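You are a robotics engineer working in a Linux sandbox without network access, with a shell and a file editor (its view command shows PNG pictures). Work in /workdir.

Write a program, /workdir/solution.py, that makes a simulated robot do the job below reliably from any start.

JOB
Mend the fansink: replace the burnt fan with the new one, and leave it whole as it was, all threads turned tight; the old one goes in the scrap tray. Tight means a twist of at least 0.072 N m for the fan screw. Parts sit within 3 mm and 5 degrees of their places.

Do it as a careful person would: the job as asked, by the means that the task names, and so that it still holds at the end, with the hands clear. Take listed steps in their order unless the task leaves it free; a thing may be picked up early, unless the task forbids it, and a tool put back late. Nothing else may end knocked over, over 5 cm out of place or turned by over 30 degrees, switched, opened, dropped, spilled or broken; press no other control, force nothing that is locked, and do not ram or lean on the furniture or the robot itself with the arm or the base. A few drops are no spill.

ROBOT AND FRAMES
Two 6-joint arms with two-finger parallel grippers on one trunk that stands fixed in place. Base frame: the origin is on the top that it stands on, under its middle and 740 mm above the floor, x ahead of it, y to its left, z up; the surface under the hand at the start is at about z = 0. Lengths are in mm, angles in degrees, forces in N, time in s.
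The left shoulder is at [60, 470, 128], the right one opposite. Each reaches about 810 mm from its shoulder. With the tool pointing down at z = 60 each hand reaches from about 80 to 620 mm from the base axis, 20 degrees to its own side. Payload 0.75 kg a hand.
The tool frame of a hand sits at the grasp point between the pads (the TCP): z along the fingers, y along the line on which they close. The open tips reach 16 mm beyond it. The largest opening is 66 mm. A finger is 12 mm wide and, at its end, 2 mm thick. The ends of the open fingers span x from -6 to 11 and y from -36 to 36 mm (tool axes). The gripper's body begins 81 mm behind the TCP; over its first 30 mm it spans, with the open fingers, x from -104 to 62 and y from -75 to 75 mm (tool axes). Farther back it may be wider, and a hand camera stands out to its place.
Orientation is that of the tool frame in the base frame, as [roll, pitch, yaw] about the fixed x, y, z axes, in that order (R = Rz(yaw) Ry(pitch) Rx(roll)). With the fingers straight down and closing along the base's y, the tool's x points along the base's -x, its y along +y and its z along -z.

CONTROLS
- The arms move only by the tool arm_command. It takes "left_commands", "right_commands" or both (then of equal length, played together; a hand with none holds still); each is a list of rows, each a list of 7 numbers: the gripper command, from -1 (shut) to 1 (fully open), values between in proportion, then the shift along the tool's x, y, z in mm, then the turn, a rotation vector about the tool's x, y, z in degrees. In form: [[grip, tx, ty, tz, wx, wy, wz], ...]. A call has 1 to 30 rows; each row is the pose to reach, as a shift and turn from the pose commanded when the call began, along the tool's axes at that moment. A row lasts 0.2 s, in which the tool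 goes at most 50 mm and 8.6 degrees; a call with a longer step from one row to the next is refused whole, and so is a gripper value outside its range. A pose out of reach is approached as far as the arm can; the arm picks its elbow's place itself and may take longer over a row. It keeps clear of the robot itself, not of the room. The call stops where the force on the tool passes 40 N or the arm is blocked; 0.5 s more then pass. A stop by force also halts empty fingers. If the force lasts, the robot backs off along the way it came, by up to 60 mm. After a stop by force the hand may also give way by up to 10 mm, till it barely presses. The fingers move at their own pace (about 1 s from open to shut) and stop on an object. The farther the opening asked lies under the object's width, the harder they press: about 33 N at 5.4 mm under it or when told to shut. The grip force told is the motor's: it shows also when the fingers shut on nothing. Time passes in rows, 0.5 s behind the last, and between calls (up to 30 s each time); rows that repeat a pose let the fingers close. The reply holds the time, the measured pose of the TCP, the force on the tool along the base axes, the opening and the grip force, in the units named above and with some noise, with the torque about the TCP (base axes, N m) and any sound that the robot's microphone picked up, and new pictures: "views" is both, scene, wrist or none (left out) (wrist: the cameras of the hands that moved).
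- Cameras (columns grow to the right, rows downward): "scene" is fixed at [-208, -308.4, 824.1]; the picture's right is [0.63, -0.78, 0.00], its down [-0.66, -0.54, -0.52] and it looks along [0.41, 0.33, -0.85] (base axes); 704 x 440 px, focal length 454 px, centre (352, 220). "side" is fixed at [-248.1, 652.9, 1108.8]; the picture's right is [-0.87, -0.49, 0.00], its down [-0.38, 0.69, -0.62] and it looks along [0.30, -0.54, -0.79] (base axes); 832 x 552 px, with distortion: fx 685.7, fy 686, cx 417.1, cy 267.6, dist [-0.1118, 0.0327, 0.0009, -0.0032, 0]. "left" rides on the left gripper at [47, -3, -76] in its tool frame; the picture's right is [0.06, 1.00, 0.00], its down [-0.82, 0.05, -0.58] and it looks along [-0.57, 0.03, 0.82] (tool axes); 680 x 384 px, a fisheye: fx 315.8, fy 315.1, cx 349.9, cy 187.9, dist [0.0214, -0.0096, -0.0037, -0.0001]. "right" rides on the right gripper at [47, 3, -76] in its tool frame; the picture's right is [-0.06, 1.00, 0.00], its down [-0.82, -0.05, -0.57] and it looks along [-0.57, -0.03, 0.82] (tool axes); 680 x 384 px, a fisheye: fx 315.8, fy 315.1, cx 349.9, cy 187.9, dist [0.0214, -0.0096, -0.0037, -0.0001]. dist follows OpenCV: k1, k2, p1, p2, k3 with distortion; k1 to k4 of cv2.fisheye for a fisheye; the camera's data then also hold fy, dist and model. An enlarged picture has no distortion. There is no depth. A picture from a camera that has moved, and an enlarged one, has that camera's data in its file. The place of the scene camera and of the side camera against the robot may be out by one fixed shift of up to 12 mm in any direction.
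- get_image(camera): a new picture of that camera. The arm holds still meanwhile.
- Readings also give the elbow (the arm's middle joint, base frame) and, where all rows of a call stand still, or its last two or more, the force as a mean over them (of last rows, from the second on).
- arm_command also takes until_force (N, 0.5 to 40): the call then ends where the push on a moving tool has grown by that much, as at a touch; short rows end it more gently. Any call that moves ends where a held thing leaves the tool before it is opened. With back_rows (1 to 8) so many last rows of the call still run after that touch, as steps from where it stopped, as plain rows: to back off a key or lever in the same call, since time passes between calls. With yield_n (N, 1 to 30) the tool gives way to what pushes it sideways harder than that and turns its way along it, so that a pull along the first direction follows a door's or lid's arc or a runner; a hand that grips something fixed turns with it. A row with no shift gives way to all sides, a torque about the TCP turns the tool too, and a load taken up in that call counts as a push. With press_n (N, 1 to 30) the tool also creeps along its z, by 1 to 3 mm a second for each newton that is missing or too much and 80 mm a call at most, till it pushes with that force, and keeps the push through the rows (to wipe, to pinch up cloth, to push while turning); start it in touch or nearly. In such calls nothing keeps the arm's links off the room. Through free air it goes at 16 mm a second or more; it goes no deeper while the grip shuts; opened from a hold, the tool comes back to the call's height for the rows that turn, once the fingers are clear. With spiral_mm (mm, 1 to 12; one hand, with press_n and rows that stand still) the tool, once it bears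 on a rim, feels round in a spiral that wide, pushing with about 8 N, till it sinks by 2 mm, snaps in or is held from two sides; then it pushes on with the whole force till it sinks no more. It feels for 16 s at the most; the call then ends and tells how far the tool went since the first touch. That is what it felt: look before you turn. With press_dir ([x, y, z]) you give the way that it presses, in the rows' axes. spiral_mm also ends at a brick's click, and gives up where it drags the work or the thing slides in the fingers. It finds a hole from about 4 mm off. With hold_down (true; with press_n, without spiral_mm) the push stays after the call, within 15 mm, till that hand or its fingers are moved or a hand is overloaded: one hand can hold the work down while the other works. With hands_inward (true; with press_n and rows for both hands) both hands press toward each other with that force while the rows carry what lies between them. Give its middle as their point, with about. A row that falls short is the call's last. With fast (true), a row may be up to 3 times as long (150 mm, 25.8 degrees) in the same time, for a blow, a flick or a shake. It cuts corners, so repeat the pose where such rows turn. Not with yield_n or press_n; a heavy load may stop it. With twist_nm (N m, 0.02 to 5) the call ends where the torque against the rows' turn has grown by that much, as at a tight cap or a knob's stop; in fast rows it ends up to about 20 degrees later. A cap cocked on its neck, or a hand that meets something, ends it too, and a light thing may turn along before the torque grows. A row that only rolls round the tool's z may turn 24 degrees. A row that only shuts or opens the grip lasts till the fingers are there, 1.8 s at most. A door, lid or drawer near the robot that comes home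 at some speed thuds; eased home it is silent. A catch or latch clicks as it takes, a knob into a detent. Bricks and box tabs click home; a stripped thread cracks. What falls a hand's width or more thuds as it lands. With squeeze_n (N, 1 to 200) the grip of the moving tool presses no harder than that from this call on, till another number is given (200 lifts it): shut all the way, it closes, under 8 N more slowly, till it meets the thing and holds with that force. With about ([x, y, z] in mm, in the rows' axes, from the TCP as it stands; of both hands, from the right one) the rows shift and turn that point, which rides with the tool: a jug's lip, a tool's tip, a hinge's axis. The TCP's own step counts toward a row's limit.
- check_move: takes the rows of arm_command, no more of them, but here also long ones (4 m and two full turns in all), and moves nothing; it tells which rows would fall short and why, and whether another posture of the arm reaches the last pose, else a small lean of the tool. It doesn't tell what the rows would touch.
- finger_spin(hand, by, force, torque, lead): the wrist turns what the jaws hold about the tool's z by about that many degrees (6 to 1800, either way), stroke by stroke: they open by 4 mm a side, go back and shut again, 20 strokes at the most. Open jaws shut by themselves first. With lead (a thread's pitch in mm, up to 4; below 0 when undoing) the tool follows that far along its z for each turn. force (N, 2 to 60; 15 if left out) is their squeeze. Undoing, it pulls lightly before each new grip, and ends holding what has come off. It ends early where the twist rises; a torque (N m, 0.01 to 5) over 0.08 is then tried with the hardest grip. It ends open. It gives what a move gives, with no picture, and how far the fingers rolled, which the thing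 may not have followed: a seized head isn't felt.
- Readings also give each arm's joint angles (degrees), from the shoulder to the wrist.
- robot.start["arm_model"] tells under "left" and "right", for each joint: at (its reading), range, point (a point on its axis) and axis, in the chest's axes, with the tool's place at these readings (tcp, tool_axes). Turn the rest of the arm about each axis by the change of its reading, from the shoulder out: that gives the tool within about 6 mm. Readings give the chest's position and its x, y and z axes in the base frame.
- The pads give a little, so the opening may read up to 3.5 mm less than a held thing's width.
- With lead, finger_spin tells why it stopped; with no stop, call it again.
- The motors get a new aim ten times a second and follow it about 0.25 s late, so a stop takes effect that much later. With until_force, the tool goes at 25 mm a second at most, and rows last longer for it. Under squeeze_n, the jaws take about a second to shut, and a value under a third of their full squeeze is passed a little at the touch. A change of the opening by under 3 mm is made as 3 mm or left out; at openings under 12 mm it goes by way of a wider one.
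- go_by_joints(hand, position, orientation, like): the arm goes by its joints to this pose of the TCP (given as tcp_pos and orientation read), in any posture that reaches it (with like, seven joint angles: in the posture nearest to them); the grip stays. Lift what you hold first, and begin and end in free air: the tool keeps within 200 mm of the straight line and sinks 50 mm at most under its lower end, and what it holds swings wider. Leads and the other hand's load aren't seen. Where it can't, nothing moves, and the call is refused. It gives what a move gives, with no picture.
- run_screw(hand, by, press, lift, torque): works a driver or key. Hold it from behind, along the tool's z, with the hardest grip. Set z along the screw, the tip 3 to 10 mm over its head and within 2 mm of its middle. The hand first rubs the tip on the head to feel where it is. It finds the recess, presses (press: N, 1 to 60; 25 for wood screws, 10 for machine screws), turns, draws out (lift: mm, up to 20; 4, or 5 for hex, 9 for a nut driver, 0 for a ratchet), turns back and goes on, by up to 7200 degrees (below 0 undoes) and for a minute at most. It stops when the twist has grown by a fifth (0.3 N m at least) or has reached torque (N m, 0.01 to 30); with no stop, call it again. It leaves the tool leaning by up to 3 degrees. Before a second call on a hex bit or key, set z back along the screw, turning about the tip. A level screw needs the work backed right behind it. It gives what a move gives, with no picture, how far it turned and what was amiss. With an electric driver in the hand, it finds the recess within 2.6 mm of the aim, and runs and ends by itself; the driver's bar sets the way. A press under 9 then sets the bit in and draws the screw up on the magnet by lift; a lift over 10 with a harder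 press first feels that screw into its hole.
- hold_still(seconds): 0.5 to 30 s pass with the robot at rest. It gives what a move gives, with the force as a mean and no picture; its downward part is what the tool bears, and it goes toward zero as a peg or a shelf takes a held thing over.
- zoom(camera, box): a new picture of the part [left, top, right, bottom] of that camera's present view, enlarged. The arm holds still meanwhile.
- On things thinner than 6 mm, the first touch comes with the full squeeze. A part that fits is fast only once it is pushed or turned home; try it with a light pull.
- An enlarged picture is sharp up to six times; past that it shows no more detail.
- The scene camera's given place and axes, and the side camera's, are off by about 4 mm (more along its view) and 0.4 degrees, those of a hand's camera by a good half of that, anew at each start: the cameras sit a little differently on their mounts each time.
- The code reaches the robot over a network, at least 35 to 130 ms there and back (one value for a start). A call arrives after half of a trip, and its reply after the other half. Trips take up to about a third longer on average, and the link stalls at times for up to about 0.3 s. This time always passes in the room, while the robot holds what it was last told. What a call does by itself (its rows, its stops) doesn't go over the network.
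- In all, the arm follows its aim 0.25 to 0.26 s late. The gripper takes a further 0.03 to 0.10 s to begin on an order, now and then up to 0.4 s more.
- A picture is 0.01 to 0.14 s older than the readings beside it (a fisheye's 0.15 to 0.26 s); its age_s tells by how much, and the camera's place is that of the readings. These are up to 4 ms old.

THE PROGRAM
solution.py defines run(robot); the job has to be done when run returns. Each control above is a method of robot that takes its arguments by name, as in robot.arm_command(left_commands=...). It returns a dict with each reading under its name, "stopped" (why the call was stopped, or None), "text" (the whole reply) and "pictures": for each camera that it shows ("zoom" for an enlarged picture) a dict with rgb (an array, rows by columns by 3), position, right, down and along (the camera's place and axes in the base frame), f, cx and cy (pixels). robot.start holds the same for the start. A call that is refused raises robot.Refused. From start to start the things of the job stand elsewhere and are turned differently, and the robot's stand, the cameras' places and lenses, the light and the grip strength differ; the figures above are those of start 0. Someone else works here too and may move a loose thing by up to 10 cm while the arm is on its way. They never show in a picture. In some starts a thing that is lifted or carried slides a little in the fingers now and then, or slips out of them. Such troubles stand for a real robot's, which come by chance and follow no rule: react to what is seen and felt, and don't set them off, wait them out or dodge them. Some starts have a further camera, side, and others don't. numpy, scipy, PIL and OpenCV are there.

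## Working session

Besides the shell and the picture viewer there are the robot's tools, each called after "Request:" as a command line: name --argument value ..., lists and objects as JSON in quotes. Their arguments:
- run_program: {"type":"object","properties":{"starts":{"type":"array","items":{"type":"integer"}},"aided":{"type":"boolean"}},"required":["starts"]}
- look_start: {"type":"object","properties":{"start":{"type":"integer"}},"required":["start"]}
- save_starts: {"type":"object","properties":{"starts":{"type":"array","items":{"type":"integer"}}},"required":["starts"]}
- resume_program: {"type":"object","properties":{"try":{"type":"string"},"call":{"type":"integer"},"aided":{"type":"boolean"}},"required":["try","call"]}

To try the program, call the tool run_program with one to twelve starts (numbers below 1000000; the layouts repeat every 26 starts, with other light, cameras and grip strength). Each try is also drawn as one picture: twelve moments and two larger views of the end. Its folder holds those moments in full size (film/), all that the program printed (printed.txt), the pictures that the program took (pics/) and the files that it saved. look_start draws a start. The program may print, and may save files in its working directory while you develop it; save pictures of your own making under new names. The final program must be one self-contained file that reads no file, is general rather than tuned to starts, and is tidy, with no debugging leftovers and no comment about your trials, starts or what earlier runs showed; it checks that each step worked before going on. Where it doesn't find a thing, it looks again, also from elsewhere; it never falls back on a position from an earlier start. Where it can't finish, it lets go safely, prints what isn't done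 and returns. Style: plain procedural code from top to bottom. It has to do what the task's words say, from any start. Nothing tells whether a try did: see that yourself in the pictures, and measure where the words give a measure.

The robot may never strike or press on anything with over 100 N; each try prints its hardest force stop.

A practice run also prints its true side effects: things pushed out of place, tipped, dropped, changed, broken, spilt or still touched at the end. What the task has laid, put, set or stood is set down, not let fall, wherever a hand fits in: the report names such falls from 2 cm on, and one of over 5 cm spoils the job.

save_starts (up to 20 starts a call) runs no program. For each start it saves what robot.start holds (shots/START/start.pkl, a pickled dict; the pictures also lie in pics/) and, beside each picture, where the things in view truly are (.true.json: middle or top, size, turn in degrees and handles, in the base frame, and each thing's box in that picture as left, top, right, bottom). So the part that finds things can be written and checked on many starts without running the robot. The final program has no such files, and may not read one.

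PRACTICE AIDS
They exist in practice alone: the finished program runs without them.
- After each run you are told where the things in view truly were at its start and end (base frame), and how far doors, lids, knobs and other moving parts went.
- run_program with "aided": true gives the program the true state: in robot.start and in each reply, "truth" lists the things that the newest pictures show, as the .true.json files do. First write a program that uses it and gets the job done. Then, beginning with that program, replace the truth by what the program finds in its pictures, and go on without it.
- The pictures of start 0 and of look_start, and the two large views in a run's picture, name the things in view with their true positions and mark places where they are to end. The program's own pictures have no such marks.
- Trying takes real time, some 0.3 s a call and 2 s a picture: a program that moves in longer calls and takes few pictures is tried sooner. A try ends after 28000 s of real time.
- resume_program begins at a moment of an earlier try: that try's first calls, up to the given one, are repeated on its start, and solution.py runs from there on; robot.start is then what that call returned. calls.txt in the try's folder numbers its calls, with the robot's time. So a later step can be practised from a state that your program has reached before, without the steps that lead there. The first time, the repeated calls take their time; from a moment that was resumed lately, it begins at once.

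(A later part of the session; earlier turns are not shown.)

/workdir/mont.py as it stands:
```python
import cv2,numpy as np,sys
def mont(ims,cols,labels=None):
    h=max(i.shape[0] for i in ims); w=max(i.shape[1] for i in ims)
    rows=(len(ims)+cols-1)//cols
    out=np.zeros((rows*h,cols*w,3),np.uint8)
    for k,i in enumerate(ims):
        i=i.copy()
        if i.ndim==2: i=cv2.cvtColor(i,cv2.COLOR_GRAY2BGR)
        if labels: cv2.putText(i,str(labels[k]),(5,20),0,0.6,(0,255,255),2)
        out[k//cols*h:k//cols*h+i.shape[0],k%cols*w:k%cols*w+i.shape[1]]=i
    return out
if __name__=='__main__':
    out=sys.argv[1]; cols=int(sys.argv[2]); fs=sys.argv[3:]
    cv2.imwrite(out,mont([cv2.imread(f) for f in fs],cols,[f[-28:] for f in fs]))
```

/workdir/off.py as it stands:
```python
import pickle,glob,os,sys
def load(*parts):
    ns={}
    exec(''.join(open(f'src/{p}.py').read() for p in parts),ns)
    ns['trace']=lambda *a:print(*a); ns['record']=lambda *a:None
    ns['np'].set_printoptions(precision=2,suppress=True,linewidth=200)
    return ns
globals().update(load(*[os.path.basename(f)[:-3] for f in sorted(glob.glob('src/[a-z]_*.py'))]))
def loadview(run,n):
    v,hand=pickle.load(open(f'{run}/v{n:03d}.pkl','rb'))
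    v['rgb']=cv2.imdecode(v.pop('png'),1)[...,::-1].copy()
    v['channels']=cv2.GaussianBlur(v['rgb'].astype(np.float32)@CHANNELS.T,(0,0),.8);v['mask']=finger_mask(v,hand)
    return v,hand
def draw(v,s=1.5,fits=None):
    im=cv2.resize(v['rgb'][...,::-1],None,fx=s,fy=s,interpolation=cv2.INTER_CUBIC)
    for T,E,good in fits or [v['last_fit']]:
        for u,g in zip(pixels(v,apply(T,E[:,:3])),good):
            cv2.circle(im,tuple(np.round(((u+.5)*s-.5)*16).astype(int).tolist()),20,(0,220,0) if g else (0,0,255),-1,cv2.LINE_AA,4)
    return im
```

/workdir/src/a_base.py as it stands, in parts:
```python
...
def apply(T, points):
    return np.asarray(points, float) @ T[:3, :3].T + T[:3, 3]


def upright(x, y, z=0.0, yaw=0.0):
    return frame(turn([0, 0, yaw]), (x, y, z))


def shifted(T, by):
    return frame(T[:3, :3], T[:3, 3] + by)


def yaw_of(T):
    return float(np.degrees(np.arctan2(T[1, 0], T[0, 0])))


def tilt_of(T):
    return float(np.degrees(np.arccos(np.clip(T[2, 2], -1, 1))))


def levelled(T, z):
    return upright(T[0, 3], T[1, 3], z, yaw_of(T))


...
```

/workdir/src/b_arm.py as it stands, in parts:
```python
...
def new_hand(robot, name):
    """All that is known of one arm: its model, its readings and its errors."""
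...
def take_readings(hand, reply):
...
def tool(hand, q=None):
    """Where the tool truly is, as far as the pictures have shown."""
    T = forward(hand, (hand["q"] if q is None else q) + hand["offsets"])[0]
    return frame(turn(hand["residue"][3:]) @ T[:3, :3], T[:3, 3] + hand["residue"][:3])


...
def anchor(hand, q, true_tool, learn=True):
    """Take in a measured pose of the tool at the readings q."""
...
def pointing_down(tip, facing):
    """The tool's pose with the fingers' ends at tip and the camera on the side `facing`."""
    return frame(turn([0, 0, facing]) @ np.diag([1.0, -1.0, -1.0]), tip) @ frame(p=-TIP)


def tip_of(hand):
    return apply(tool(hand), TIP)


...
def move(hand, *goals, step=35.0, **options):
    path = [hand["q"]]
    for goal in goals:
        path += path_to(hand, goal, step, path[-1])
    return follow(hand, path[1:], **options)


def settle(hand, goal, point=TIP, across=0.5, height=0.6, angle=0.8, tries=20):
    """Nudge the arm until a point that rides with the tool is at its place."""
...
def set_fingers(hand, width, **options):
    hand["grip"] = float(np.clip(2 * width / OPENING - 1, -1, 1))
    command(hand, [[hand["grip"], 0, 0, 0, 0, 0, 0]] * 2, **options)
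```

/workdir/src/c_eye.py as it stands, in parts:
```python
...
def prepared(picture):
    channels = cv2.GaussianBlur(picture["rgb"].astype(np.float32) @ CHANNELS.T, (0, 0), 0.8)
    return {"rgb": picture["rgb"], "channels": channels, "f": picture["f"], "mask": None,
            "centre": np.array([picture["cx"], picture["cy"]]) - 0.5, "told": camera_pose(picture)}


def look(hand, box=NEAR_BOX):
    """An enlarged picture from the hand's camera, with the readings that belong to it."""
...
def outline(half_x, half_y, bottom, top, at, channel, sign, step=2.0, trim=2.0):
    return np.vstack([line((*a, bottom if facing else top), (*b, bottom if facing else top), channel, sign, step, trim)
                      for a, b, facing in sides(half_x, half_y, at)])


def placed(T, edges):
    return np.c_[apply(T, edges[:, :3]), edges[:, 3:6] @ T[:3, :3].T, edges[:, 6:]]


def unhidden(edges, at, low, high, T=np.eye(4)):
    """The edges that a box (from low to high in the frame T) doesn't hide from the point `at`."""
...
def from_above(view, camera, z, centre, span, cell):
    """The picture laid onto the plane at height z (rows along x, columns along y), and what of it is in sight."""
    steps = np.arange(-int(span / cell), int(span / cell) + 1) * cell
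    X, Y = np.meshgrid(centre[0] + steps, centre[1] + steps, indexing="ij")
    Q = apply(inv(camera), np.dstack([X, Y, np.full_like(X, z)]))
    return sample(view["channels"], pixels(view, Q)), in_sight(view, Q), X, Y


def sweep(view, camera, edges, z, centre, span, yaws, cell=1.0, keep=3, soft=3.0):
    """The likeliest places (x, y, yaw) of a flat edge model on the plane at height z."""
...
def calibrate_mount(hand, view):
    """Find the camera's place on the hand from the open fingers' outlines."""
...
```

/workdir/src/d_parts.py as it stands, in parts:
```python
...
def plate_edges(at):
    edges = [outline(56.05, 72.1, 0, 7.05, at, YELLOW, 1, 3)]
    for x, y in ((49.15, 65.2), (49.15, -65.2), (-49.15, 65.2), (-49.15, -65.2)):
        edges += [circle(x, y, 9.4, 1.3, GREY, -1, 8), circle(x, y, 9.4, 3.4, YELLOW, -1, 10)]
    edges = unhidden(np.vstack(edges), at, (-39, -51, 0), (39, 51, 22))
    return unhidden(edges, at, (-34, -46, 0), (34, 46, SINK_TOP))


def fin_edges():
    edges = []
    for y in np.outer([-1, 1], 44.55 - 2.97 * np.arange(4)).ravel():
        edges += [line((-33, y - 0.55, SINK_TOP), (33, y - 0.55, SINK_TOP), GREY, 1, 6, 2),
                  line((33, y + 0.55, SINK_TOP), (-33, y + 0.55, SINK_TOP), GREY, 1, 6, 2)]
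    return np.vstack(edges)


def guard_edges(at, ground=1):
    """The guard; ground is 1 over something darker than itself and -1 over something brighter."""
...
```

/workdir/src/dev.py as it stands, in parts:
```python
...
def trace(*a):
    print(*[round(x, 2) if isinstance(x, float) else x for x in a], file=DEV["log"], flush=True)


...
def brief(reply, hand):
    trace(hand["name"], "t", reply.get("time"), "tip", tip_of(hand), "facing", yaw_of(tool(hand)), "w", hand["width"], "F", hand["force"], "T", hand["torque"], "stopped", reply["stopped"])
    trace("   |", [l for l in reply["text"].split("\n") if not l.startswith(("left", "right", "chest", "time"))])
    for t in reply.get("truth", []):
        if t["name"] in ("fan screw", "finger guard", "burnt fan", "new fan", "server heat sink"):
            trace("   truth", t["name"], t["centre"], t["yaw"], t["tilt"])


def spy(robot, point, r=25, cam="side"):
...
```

View /workdir/w/a.png

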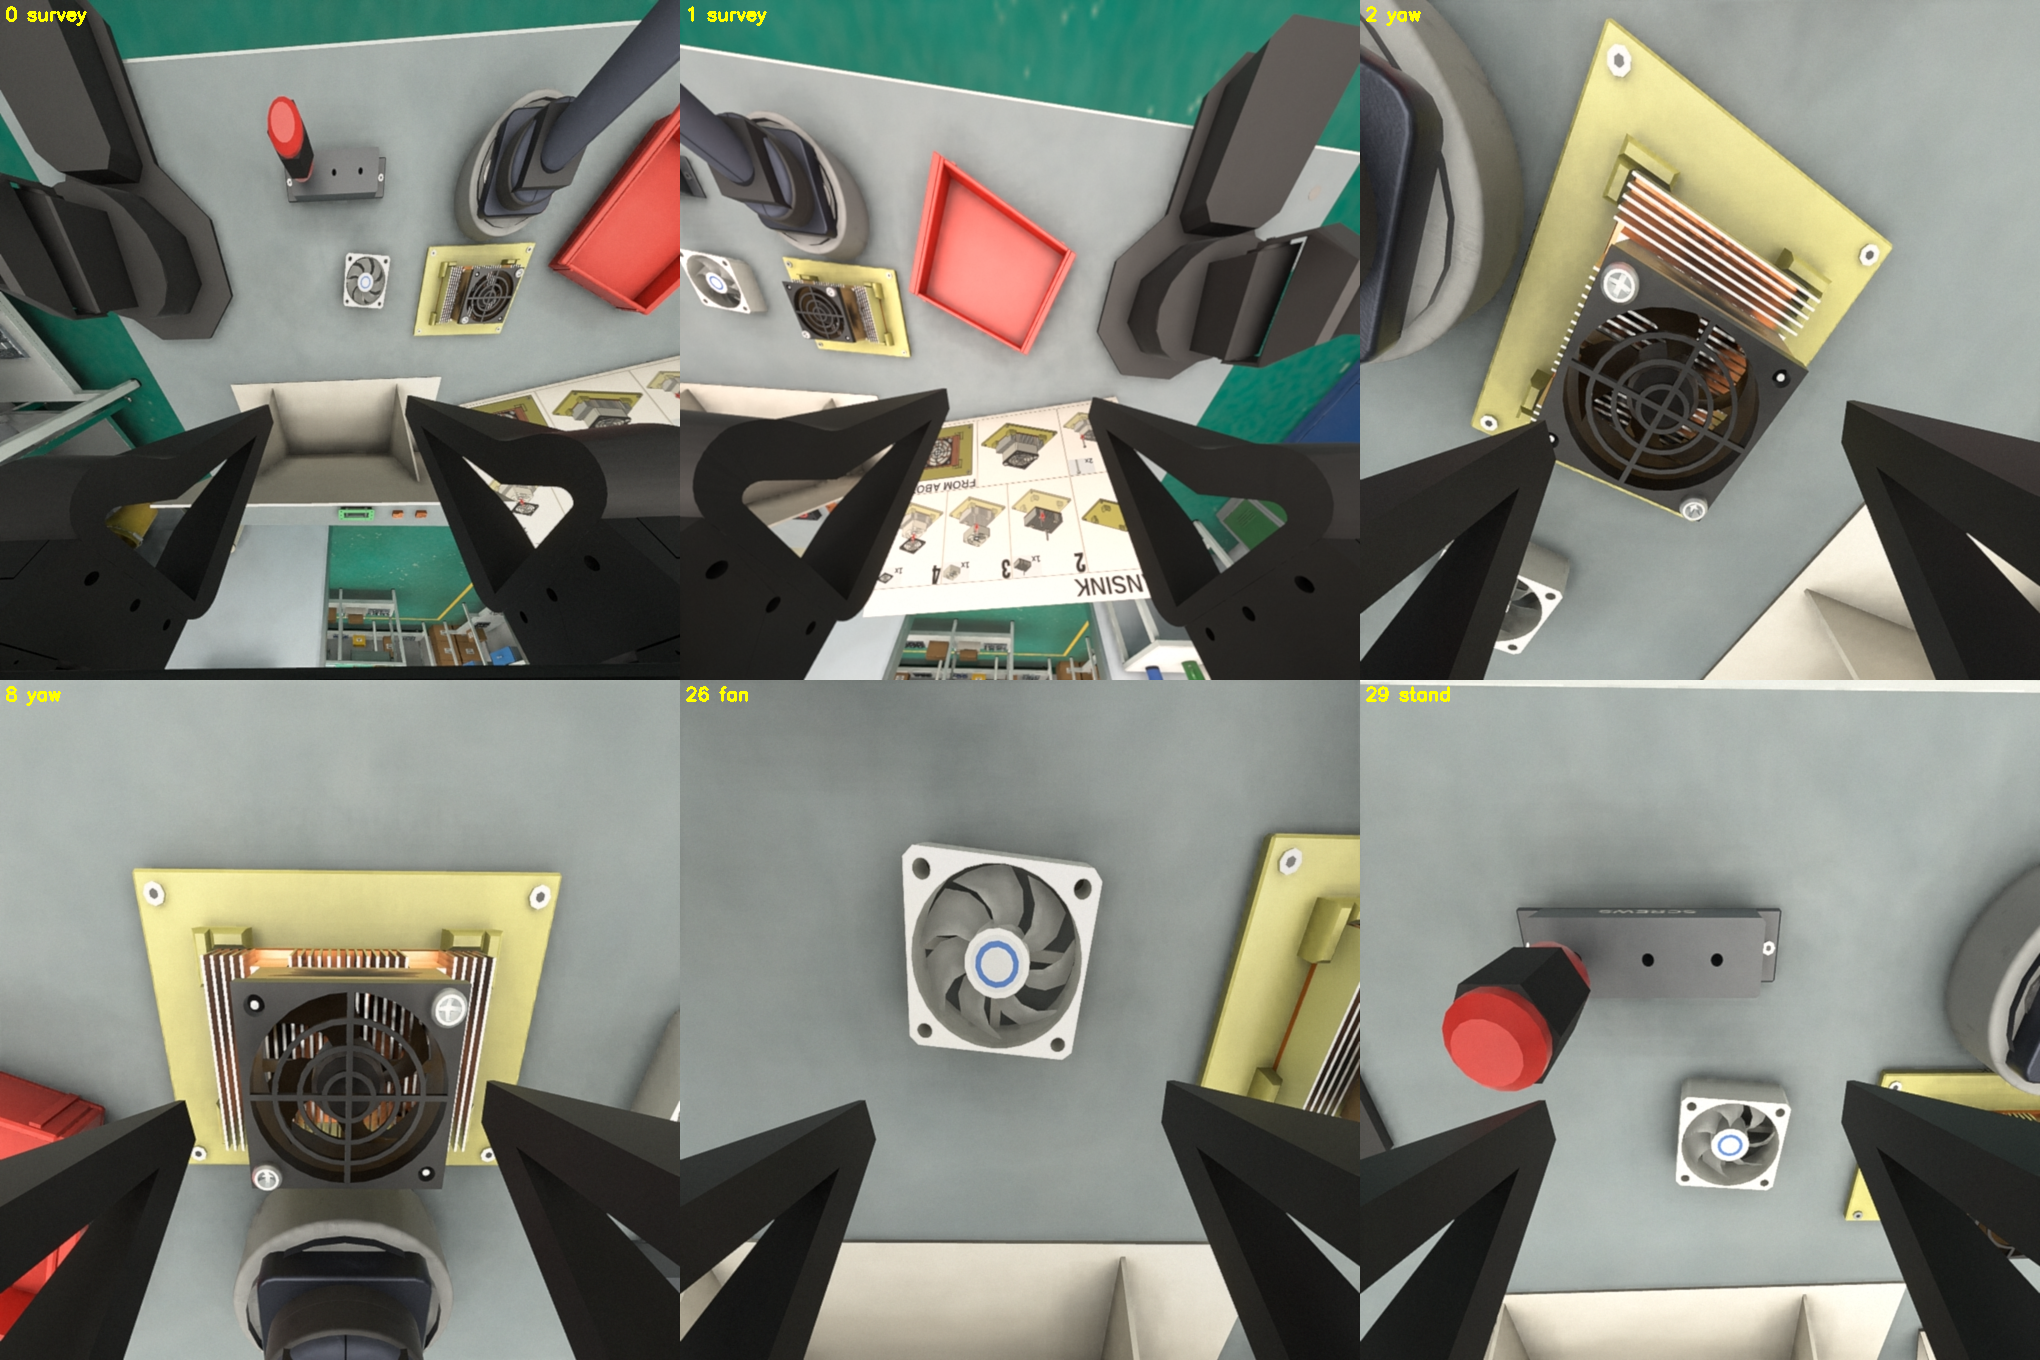

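```bash
cd /workdir; cat > src/e_find.py <<'E'
# ---------------------------------------------------------------- finding the jig

def blobs(view, camera, z, test, least, cell=2.0):
    """Patches on the plane at height z whose colour passes a test: (x, y, area), the largest first."""
    flat, seen, X, Y = from_above(view, camera, z, camera[:2, 3], 420, cell)
    mask = cv2.morphologyEx((test(flat) & seen).astype(np.uint8), cv2.MORPH_CLOSE, np.ones((5, 5), np.uint8))
    found = []
    for contour in cv2.findContours(mask, cv2.RETR_EXTERNAL, cv2.CHAIN_APPROX_SIMPLE)[0]:
        moments = cv2.moments(cv2.convexHull(contour))
        if moments["m00"] * cell ** 2 > least:
            found.append((X[0, 0] + cell * moments["m01"] / moments["m00"],
                          Y[0, 0] + cell * moments["m10"] / moments["m00"], moments["m00"] * cell ** 2))
    return sorted(found, key=lambda blob: -blob[2])


def is_yellow(flat):
    return (flat[..., YELLOW] > 0.17 * flat[..., GREY] + 8) & (flat[..., RED] < flat[..., YELLOW])


def plate_near(view, camera, centre, span, yaws):
    """The jig's plate in the camera's frame, looked for around a place."""
    edges = outline(56.05, 72.1, 0, 0, ABOVE, YELLOW, 1)
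    far = norm(camera[:3, 3] - [*centre, 0]) > 260
    fits = [fit(view, inv(camera) @ upright(x, y, 0, yaw), plate_edges, (6, 4, 3, 2) if far else (20, 14, 9, 6, 4, 3, 2))
            for x, y, yaw in sweep(view, camera, edges, 7, centre, span, yaws, cell=1.5)]
    return max(fits, key=lambda f: f[1])


def jig_model(top):
    """Plate, fins and what lies on top (a function of the eye's place, or None) as one model."""
    def model(at):
        edges = np.vstack([plate_edges(at), fin_edges()])
        if top is None:
            return edges
        return np.vstack([unhidden(edges, at, (-HALF - 1, -HALF - 1, SINK_TOP), (HALF + 1, HALF + 1, GUARD_TOP)), top(at)])
    return model


def guard_on_top(at):
    return placed(upright(0, 0, FAN_TOP), guard_edges(at - [0, 0, FAN_TOP]))
E
cat > x1.py <<'E'

def run(robot):
    L, R = new_hand(robot, "left"), new_hand(robot, "right")
    for h in (L, R):
        T = tool(h); move(h, shifted(T, (0, 0, 338 - T[2, 3])))
    move(L, pointing_down((120, 250, 290), 0 + 180 - 180 + 180))
    move(R, pointing_down((120, -200, 320), 180))
    v = look(R, WIDE_BOX); calibrate_mount(R, v)
    cam = eye(R, v)
    c = [plate_near(v, cam, b[:2], 25, np.arange(-90, 90, 4.)) for b in blobs(v, cam, 7, is_yellow, 4000)[:3]]
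    T, share = max(c, key=lambda f: f[1]); jig = levelled(cam @ T, 0)
    trace("survey", [x[1] for x in c], (cam @ T)[:3, 3], yaw_of(jig))
    move(R, pointing_down(apply(jig, (0, 0, 200)), 180), pointing_down(apply(jig, (0, 0, 110)), 180))
    v = look(R); calibrate_mount(R, v); cam = eye(R, v)
    T, share = plate_near(v, cam, jig[:2, 3], 35, yaw_of(jig) + np.arange(-10, 11, 2.))
    trace("plate", share, (cam @ T)[:3, 3], yaw_of(cam @ T))
    T, share = fit(v, T, lambda at: np.vstack([plate_edges(at), guard_on_top(at)]), (6, 4, 3, 2))
    T, share = fit(v, T, jig_model(guard_on_top), (2, 2))
    jig = levelled(cam @ T, 0)
    trace("jig", share, (cam @ T)[:3, 3], yaw_of(cam @ T), tilt_of(cam @ T))
    anchor(R, v["q"], jig @ inv(T) @ inv(R["mount"]))
    trace("offsets", R["offsets"], R["residue"])

    def relocate():
        v = look(R); cam = eye(R, v)
        T, share = fit(v, inv(cam) @ jig, lambda at: np.vstack([plate_edges(at), guard_on_top(at)]), (8, 5, 3, 2))
        T, share = fit(v, T, jig_model(guard_on_top), (2, 2))
        true = jig @ inv(T) @ inv(R["mount"])
        trace("relocate", share, gap(true, tool(R, v["q"])))
        anchor(R, v["q"], true)
        trace("tip in jig", apply(inv(jig), tip_of(R)))
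    s = apply(jig, (HOLE, -HOLE, 0))
    set_fingers(R, 20)
    move(R, pointing_down(s + [0, 0, 85], 180)); relocate()
    goal = pointing_down(s + [0, 0, 77], 180)
    move(R, goal, step=8); settle(R, goal); relocate()
    goal = pointing_down(s + [0, 0, 71], 180)
    settle(R, goal); relocate()
    spy(robot, s + [0, 0, 72], cam="scene")
    for k in range(3):
        r = robot.finger_spin(hand="right", by=-720, lead=-0.7, force=25)
        take_readings(R, r); brief(r, R); trace(r["text"])
        relocate(); spy(robot, s + [0, 0, 72], cam="scene")
E
cat > mk.sh <<'E'
#!/bin/bash
cat src/[a-z]_*.py src/dev.py $1 > solution.py; python3 -c "import ast;ast.parse(open('solution.py').read())"
E
chmod +x mk.sh; ./mk.sh x1.py
cat > t13.py <<'E'
from off import *
L=pickle.load(open('runs/007_start8/e2.pkl','rb'))
class R: start=pickle.load(open('shots/8/start.pkl','rb'))
H={h:new_hand(R,h) for h in('left','right')}
import time
for k in (0,1):
    t=time.time()
    v=prepared(L[k]['pic']);cam=v['told']
    bl=blobs(v,cam,7,is_yellow,4000);print(bl)
    for b in bl[:3]:
        T,s=plate_near(v,cam,b[:2],25,np.arange(-90,90,4.));print(s,(cam@T)[:3,3],yaw_of(cam@T),tilt_of(cam@T))
    print(time.time()-t)
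for k in (2,4,8,35):
    v=prepared(L[k]['pic']);cam=v['told']
    T,s=plate_near(v,cam,(110,0),35,np.arange(-10,11,2.));print(s,(cam@T)[:3,3],yaw_of(cam@T),tilt_of(cam@T))
    T, s = fit(v, T, lambda at: np.vstack([plate_edges(at), guard_on_top(at)]), (6, 4, 3, 2));print(s,(cam@T)[:3,3],yaw_of(cam@T),tilt_of(cam@T))
    T, s = fit(v, T, jig_model(guard_on_top), (2, 2));print(s,(cam@T)[:3,3],yaw_of(cam@T),tilt_of(cam@T))
E
python3 t13.py
```

```text
[(np.float64(82.21601993592026), np.float64(1.2322297377477298), 16854.0), (np.float64(291.3982300884956), np.float64(158.48849557522124), 5650.0)]
0.9541666666666667 [82.45 -0.46  6.31] -1.6663296242042258 1.3253505182272276
0.20465116279069767 [317.83 154.19   0.77] -46.324080463341794 0.26240998396132337
0.34100341796875
[(np.float64(111.4407661520869), np.float64(4.408805031446519), 16324.0), (np.float64(377.8357229943915), np.float64(107.26359424530602), 13670.0), (np.float64(316.4589326391149), np.float64(257.41403622952595), 6146.0)]
0.9348837209302325 [111.66   0.48  -2.1 ] -1.88458515226667 1.6413744082152633
0.3380281690140845 [360.3  100.89  -4.  ] 85.32779911020722 0.07096950286251223
0.2946859903381642 [320.97 257.68  -7.39] 13.089457489105415 0.5325407113020306
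0.45612478256225586
0.775 [99.66 -2.52  1.03] -3.9436433294973137 3.1233779862317426
0.7818930041152263 [99.66 -2.53  0.99] -3.949804015138484 3.2771572548971792
0.8857142857142857 [99.66 -2.55  0.97] -3.948509956721078 3.285258531957804
0.7041666666666667 [102.01  -1.67   0.98] -3.8778859276204423 3.2608293722072847
0.6954732510288066 [102.    -1.67   0.95] -3.8748925586698046 3.352500866057415
0.7857142857142857 [102.    -1.67   0.94] -3.8722042008926607 3.351982908944435
0.775 [97.96 -0.17  1.08] -3.8612013627044193 3.3958404925792225
0.7613168724279835 [97.95 -0.15  1.02] -3.8531948367967215 3.463919261989245
0.8451957295373665 [97.95 -0.16  1.  ] -3.857626197117292 3.46397075909233
0.8208333333333333 [113.02  -1.2   -1.99] -2.5470296966784165 1.8602842250897935
0.7489711934156379 [113.02  -1.22  -2.02] -2.56521919649795 1.9955689490760158
0.8286713286713286 [113.02  -1.22  -2.03] -2.55819349715037 1.9952116075854631
```

Request:
run_program --starts '[8]' --aided true

```text
start 8: the program ran to its end; ended at 39 s after 26 calls; force stops 0; side effects: fc screw1 is still touched; picture: runs/010_start8/film.png
truly, at the start (base frame, mm): server heat sink middle [110.0, 0.0, 39.0], turned -90.0 degrees; new fan middle [91.0, -159.0, 13.0], turned -95.0 degrees; finger guard middle [110.0, 0.0, 66.0], turned -90.0 degrees; fan screw middle [134.0, -25.0, 54.0], turned -90.0 degrees; burnt fan middle [110.0, 0.0, 51.0], turned -90.0 degrees; scrap tray top [48.0, 204.0, 4.0], turned -112.0 degrees; cold plate leaflet middle [342.0, -212.0, 133.0], turned 91.0 degrees; fansink leaflet middle [347.0, 253.0, 133.0], turned -75.0 degrees; copper base plate middle [580.0, -160.0, 9.0], turned 90.0 degrees; manifold block middle [580.0, -305.0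, 8.0], turned 90.0 degrees; scrap tray middle [48.0, 204.0, 18.0], turned -112.0 degrees; short cross screwdriver middle [-10.0, -233.0, 69.0], turned -90.0 degrees; hex driver middle [602.0, 340.0, 69.0], turned 90.0 degrees; fibre gasket middle [685.0, -160.0, 18.0], turned 90.0 degrees; hose fitting middle [615.0, 176.0, 23.0], turned 90.0 degrees; hose fitting middle [615.0, 224.0, 23.0], turned 90.0 degrees
truly, at the end (base frame, mm): server heat sink middle [110.0, 0.0, 39.0], turned -90.0 degrees; new fan middle [91.0, -159.0, 13.0], turned -95.0 degrees; finger guard middle [110.0, 0.0, 66.0], turned -90.0 degrees; fan screw middle [135.0, -24.0, 54.0], turned -85.0 degrees; burnt fan middle [110.0, 0.0, 51.0], turned -90.0 degrees; scrap tray top [48.0, 204.0, 4.0], turned -112.0 degrees; short cross screwdriver middle [-10.0, -233.0, 69.0], turned -90.0 degrees; scrap tray middle [48.0, 204.0, 18.0], turned -112.0 degrees; cold plate leaflet middle [342.0, -212.0, 133.0], turned 91.0 degrees; fansink leaflet middle [347.0, 253.0, 133.0], turned -75.0 degrees
```

```bash
cd /workdir; cat runs/010_start8/log.txt | cut -c1-260; ls runs/010_start8/pics; cat runs/010_start8/calls.txt | cut -c1-150
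```

```text
look 1 right tip [ 116.42 -202.14  322.4 ] facing -179.74 w 66.0
mount right 0.99 [ 48.8    3.7  -78.57] [ 1.49  0.33 -1.98 -0.04  0.03  0.23]
survey [0.8875] [92.95  3.47  5.97] -2.27
look 2 right tip [ 93.26   4.38 110.85] facing 179.91 w 66.0
mount right 1.0 [ 48.72   3.87 -78.74] [ 1.41  0.5  -2.16 -0.01  0.07  0.29]
plate 0.88 [99.38 -2.53  1.75] -4.01
jig 0.9 [99.35 -2.63  1.68] -3.98 3.19
offsets [ 1.7   0.3  -0.04 -2.99  0.08  2.11] [-3.06  0.93 -0.29 -0.14 -0.2  -0.08]
look 3 right tip [122.35 -27.7   85.63] facing 179.86 w 19.6
relocate 0.33 [-0.27  1.32  0.67 -1.66  0.63  0.42]
tip in jig [ 24.19 -22.59  86.31]
  settle right 0 [-0.82 -0.23  0.61] [0.2  0.17 0.09] [ 0.18 -0.84  0.4  -0.04 -0.37  0.03]
  settle right 1 [ 0.05 -0.02  0.64] [ 0.11 -0.04  0.19] [ 0.09 -0.27 -0.09  0.07  0.33 -0.16]
  settle right 2 [0.04 0.31 0.63] [ 0.22 -0.05 -0.21] [ 0.02 -0.26 -0.17 -0.05  0.17  0.06]
look 4 right tip [121.71 -28.66  76.65] facing -179.8 w 19.6
relocate 0.36 [-0.5   0.92  0.49 -0.68  0.01  0.18]
tip in jig [ 23.56 -23.72  77.14]
  settle right 0 [ 0.88 -0.84 -6.14] [ 0.89 -0.08 -0.38] [ 0.02 -0.26 -0.17 -0.05  0.17  0.06]
  settle right 1 [-0.19 -0.36  0.27] [-0.24  0.2   0.24] [-0.23 -0.66  0.16  0.17 -0.04 -0.1 ]
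look 5 right tip [121.97 -28.41  70.85] facing 179.81 w 19.6
relocate 0.33 [ 0.09 -0.09 -0.61 -0.31  0.23  0.06]
tip in jig [ 24.39 -24.32  70.24]
   truth server heat sink [110.0, 0.0, 39.0] -90.0 0
   truth new fan [91.0, -159.0, 13.0] -95.0 0
   truth finger guard [110.0, 0.0, 66.0] -90.0 0
   truth fan screw [134.0, -25.0, 54.0] -90.0 0
   truth burnt fan [110.0, 0.0, 51.0] -90.0 0
right t 33.0 tip [120.6  -29.65  71.65] facing -119.36 w 0.0 F [-0.57 -4.19 -1.42] T [ 0.27  0.06 -0.02] stopped the grip shut on nothing
   | ['fingers rolled: -29.0', 'strokes: 1', 'stopped: the grip shut on nothing']
   truth server heat sink [110.0, 0.0, 39.0] -90.0 0
   truth new fan [91.0, -159.0, 13.0] -95.0 0
   truth finger guard [110.0, 0.0, 66.0] -90.0 0
   truth fan screw [135.0, -24.0, 54.0] -85.0 0
   truth burnt fan [110.0, 0.0, 51.0] -90.0 0
time: 33.0
left_tcp_pos: [119.3, 251.8, 309.3]
left_orientation: [-179.1, 0.5, 179.6]
left_contact_force: [0.0, -2.6, 3.5]
left_mean force: [0.66, -2.26, 2.7]
left_wrist_torque: [0.22, 0.08, 0.01]
left_gripper_width: 66.0
left_gripper_force: 0.1
left_joint angles: [75.0, -23.7, 0.0, 97.7, -0.2, 105.0, 74.5]
left_elbow: [43.0, 534.1, 427.0]
right_tcp_pos: [127.9, -32.9, 90.0]
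right_orientation: [176.4, 1.9, -120.7]
right_contact_force: [0.1, -3.9, -2.0]
right_mean force: [-0.57, -4.19, -1.42]
right_wrist_torque: [0.27, 0.06, -0.02]
right_gripper_width: 0.0
right_gripper_force: 17.3
right_joint angles: [79.9, 18.3, 0.0, 92.2, 3.0, 66.5, 19.4]
right_elbow: [86.1, -322.0, 394.2]
chest position: [-0.2, 0.0, 128.1]
chest axes: [[1.0, 0.0, 0.0], [0.0, 1.0, 0.0], [0.0, 0.0, 1.0]]
fingers rolled: -29.0
strokes: 1
stopped: the grip shut on nothing
look 6 right tip [120.75 -29.18  71.76] facing -119.33 w 0.0
relocate 0.38 [-0.06 -0.01 -1.01 -0.53  0.31  0.66]
tip in jig [ 23.06 -25.16  70.76]
   truth server heat sink [110.0, 0.0, 39.0] -90.0 0
   truth new fan [91.0, -159.0, 13.0] -95.0 0
   truth finger guard [110.0, 0.0, 66.0] -90.0 0
   truth fan screw [135.0, -24.0, 54.0] -85.0 0
   truth burnt fan [110.0, 0.0, 51.0] -90.0 0
right t 35.6 tip [120.46 -29.71  70.74] facing -118.71 w 0.0 F [-0.65 -3.31 -1.25] T [ 0.29  0.02 -0.06] stopped the jaws are shut, and hold nothing
   | ['fingers rolled: 0.0', 'strokes: 0', 'stopped: the jaws are shut, and hold nothing']
   truth server heat sink [110.0, 0.0, 39.0] -90.0 0
   truth new fan [91.0, -159.0, 13.0] -95.0 0
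   truth finger guard [110.0, 0.0, 66.0] -90.0 0
   truth fan screw [135.0, -24.0, 54.0] -85.0 0
   truth burnt fan [110.0, 0.0, 51.0] -90.0 0
time: 35.6
left_tcp_pos: [119.3, 251.8, 309.3]
left_orientation: [-179.1, 0.5, 179.6]
left_contact_force: [0.6, -2.3, 2.2]
left_mean force: [0.7, -1.81, 2.21]
left_wrist_torque: [0.17, 0.04, 0.0]
left_gripper_width: 66.0
left_gripper_force: 0.0
left_joint angles: [75.0, -23.7, 0.0, 97.7, -0.2, 104.9, 74.5]
left_elbow: [43.0, 534.1, 427.0]
right_tcp_pos: [127.9, -32.8, 90.1]
right_orientation: [176.4, 1.9, -120.7]
right_contact_force: [-0.8, -3.2, -0.9]
right_mean force: [-0.65, -3.31, -1.25]
right_wrist_torque: [0.29, 0.02, -0.06]
right_gripper_width: 0.0
right_gripper_force: 17.7
right_joint angles: [79.9, 18.3, 0.0, 92.2, 3.0, 66.6, 19.4]
right_elbow: [86.1, -322.0, 394.2]
chest position: [-0.2, 0.0, 128.1]
chest axes: [[1.0, 0.0, 0.0], [0.0, 1.0, 0.0], [0.0, 0.0, 1.0]]
fingers rolled: 0.0
strokes: 0
stopped: the jaws are shut, and hold nothing
look 7 right tip [120.61 -29.24  70.86] facing -118.66 w 0.0
relocate 0.4 [-0.37 -1.   -0.42  0.6  -0.14 -0.18]
tip in jig [ 22.78 -25.92  70.44]
   truth server heat sink [110.0, 0.0, 39.0] -90.0 0
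   truth new fan [91.0, -159.0, 13.0] -95.0 0
   truth finger guard [110.0, 0.0, 66.0] -90.0 0
   truth fan screw [135.0, -24.0, 54.0] -85.0 0
   truth burnt fan [110.0, 0.0, 51.0] -90.0 0
right t 38.1 tip [120.13 -30.54  70.43] facing -118.88 w 0.0 F [-0.5  -2.82 -1.06] T [ 0.26  0.   -0.03] stopped the jaws are shut, and hold nothing
   | ['fingers rolled: 0.0', 'strokes: 0', 'stopped: the jaws are shut, and hold nothing']
   truth server heat sink [110.0, 0.0, 39.0] -90.0 0
   truth new fan [91.0, -159.0, 13.0] -95.0 0
   truth finger guard [110.0, 0.0, 66.0] -90.0 0
   truth fan screw [135.0, -24.0, 54.0] -85.0 0
   truth burnt fan [110.0, 0.0, 51.0] -90.0 0
time: 38.1
left_tcp_pos: [119.3, 251.8, 309.2]
left_orientation: [-179.1, 0.5, 179.6]
left_contact_force: [0.2, -1.0, 1.4]
left_mean force: [0.74, -1.64, 2.02]
left_wrist_torque: [0.11, 0.06, 0.01]
left_gripper_width: 66.0
left_gripper_force: 0.1
left_joint angles: [75.0, -23.7, 0.0, 97.7, -0.2, 104.9, 74.5]
left_elbow: [43.0, 534.1, 427.0]
right_tcp_pos: [127.9, -32.8, 90.2]
right_orientation: [176.4, 1.9, -120.7]
right_contact_force: [0.8, -2.9, -0.7]
right_mean force: [-0.5, -2.82, -1.06]
right_wrist_torque: [0.26, 0.0, -0.03]
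right_gripper_width: 0.0
right_gripper_force: 17.3
right_joint angles: [79.9, 18.3, 0.0, 92.2, 3.0, 66.6, 19.4]
right_elbow: [86.1, -322.0, 394.2]
chest position: [-0.2, 0.0, 128.1]
chest axes: [[1.0, 0.0, 0.0], [0.0, 1.0, 0.0], [0.0, 0.0, 1.0]]
fingers rolled: 0.0
strokes: 0
stopped: the jaws are shut, and hold nothing
look 8 right tip [120.28 -29.98  70.43] facing -118.84 w 0.0
relocate 0.36 [ 0.2  -1.21  0.2   0.6   0.08 -0.25]
tip in jig [ 23.03 -26.86  70.63]
   truth server heat sink [110.0, 0.0, 39.0] -90.0 0
   truth new fan [91.0, -159.0, 13.0] -95.0 0
   truth finger guard [110.0, 0.0, 66.0] -90.0 0
   truth fan screw [135.0, -24.0, 54.0] -85.0 0
   truth burnt fan [110.0, 0.0, 51.0] -90.0 0
000_left.json
000_left.png
000_right.json
000_right.png
000_scene.json
000_scene.png
000_side.json
000_side.png
006_zoom.json
006_zoom.png
008_zoom.json
008_zoom.png
012_zoom.json
012_zoom.png
016_zoom.json
016_zoom.png
019_zoom.json
019_zoom.png
020_zoom.json
020_zoom.png
023_zoom.json
023_zoom.png
024_zoom.json
024_zoom.png
026_zoom.json
026_zoom.png
027_zoom.json
027_zoom.png
030_zoom.json
030_zoom.png
031_zoom.json
031_zoom.png
1 1.0 s arm_command
2 2.4 s arm_command
3 4.1 s arm_command
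4 6.1 s arm_command
5 6.4 s zoom
6 9.4 s arm_command
7 9.7 s zoom
8 11.6 s arm_command
9 12.6 s arm_command
10 12.9 s zoom
11 14.0 s arm_command
12 14.7 s arm_command
13 15.5 s arm_command
14 15.8 s zoom
15 16.6 s arm_command
16 17.0 s zoom
17 17.1 s zoom
18 33.0 s finger_spin
19 33.4 s zoom
20 33.5 s zoom
21 35.6 s finger_spin
22 35.9 s zoom
23 36.0 s zoom
24 38.1 s finger_spin
25 38.4 s zoom
26 38.6 s zoom
```

```bash
cd /workdir; cat > sv.py <<'E'
import sys
from off import *
import mont
run=sys.argv[1]; ims=[];ns=[int(a) for a in sys.argv[3:]]
for n in ns:
    v,h=loadview(run,n); ims.append(v['rgb'][...,::-1].copy())
cv2.imwrite('w/a.png',mont.mont(ims,int(sys.argv[2]),ns))
E
cd runs/010_start8/pics; python3 ../../../mont.py ../../../w/a.png 3 012_zoom.png 016_zoom.png 019_zoom.png 023_zoom.png 020_zoom.png 024_zoom.png
```

```text
(no output)
```

View /workdir/w/a.png

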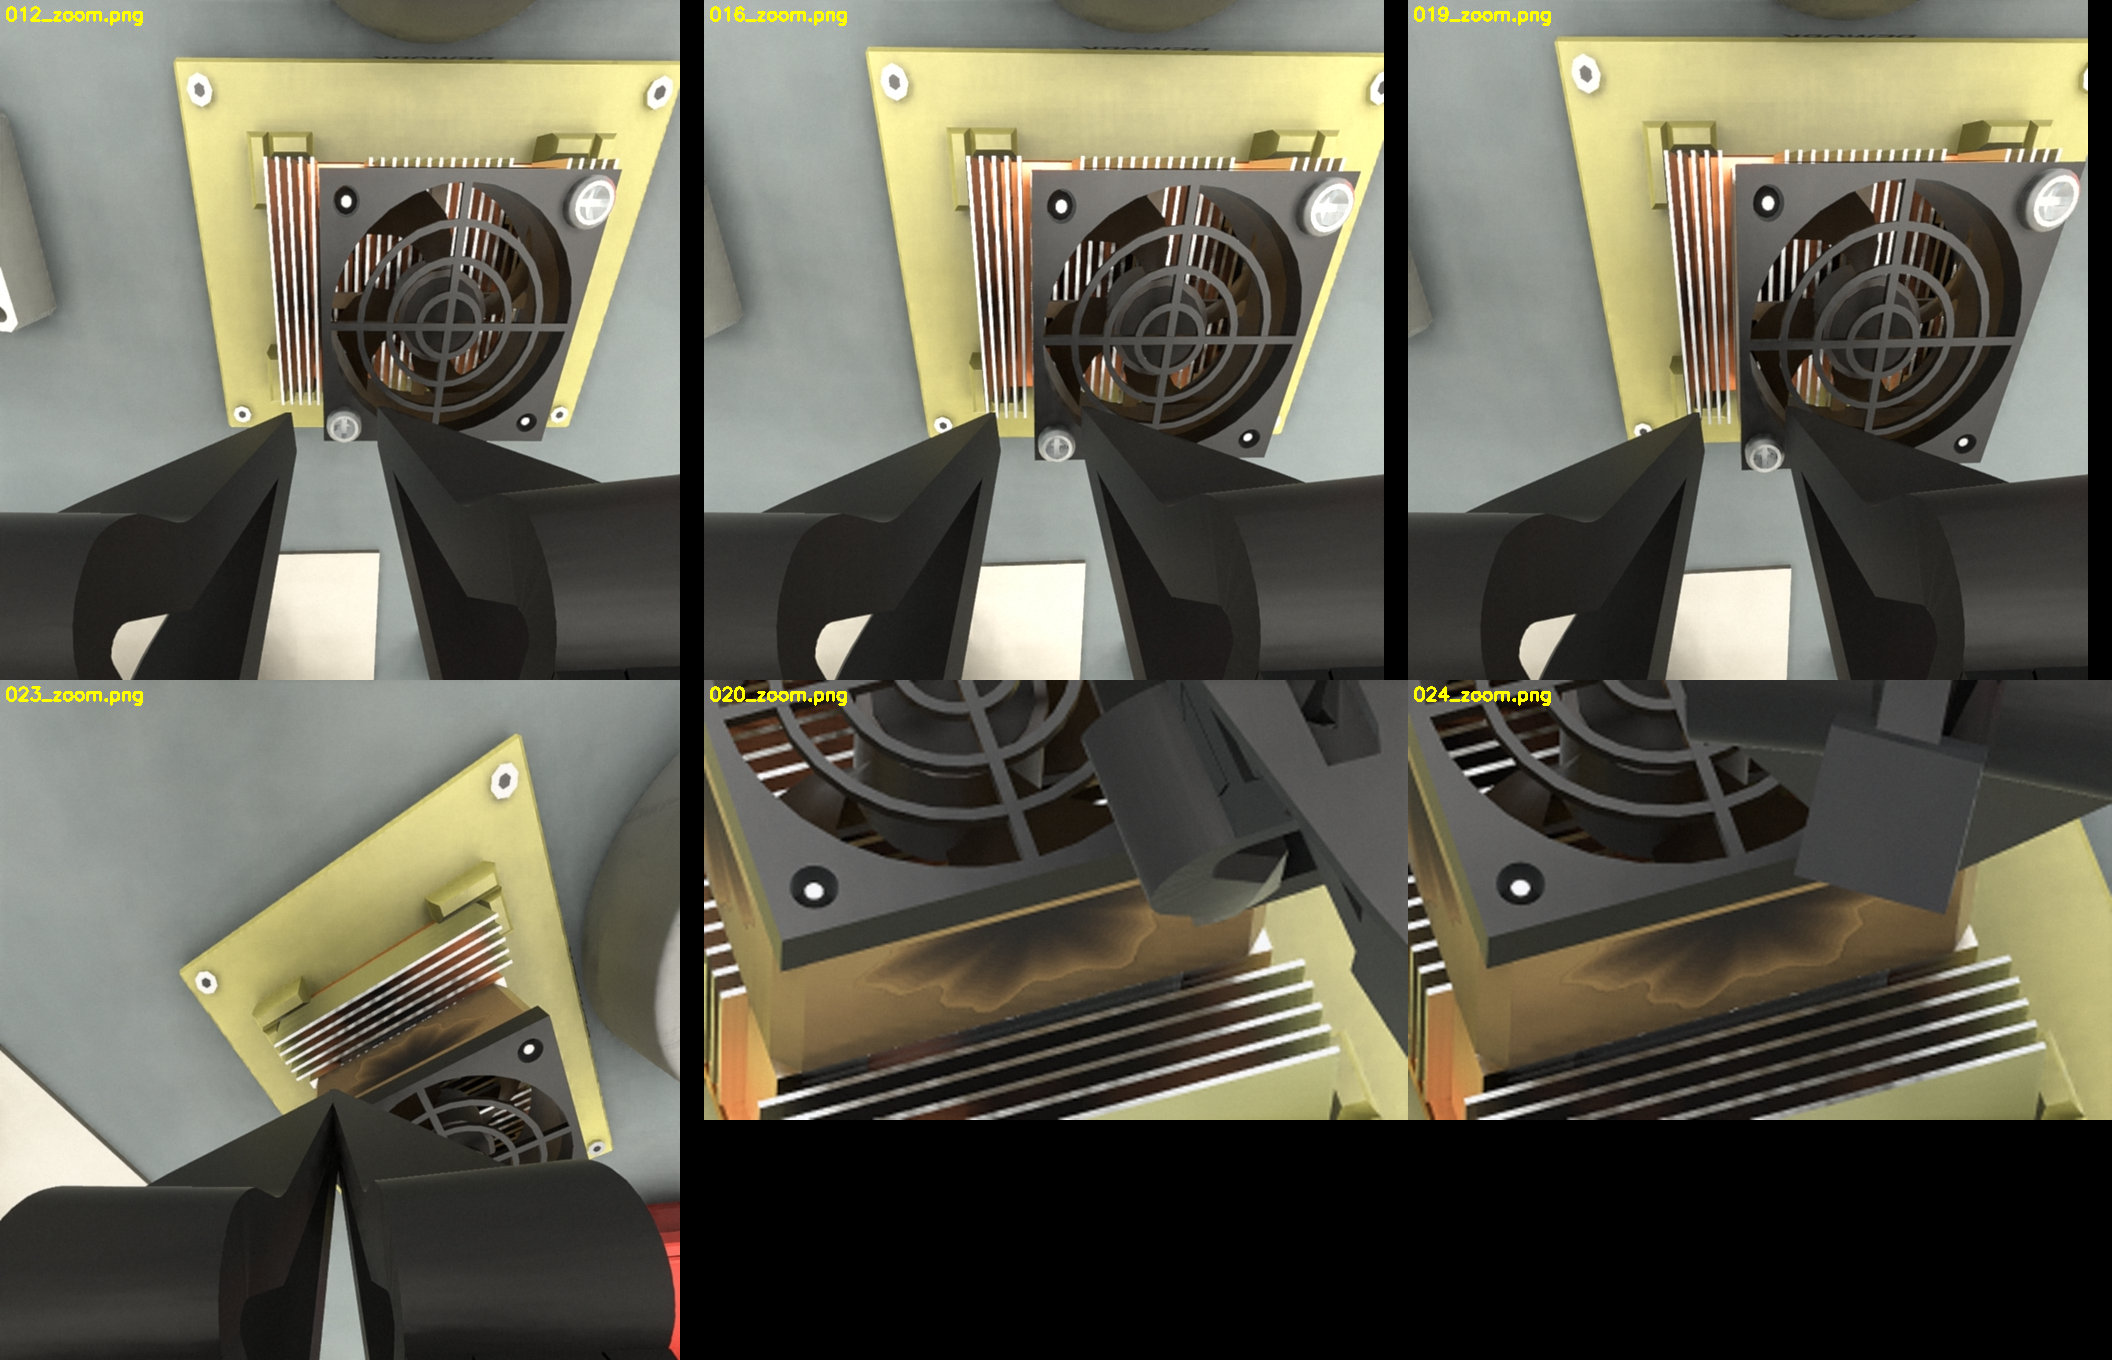

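```bash
cd /workdir; cat > t14.py <<'E'
from off import *
import mont
ims=[]
jig=upright(99.35,-2.63,0,-3.98)
for n in (2,3,5,6):
    v,h=loadview('runs/010_start8',n);cam=eye(h,v)
    if n==2: T,s=plate_near(v,cam,(100,0),35,np.arange(-10,11,2.))
    else: T=inv(cam)@jig
    T, s = fit(v, T, lambda at: np.vstack([plate_edges(at), guard_on_top(at)]), (8, 5, 3, 2));print(s)
    T, s = fit(v, T, jig_model(guard_on_top), (2, 2));print(s)
    ims.append(draw(v,1.4))
cv2.imwrite('w/a.png',mont.mont(ims,2))
E
python3 t14.py
```

```text
0.8263736263736263
0.8990825688073395
0.3574660633484163
0.326171875
0.2857142857142857
0.33712984054669703
0.37254901960784315
0.3711340206185567
```

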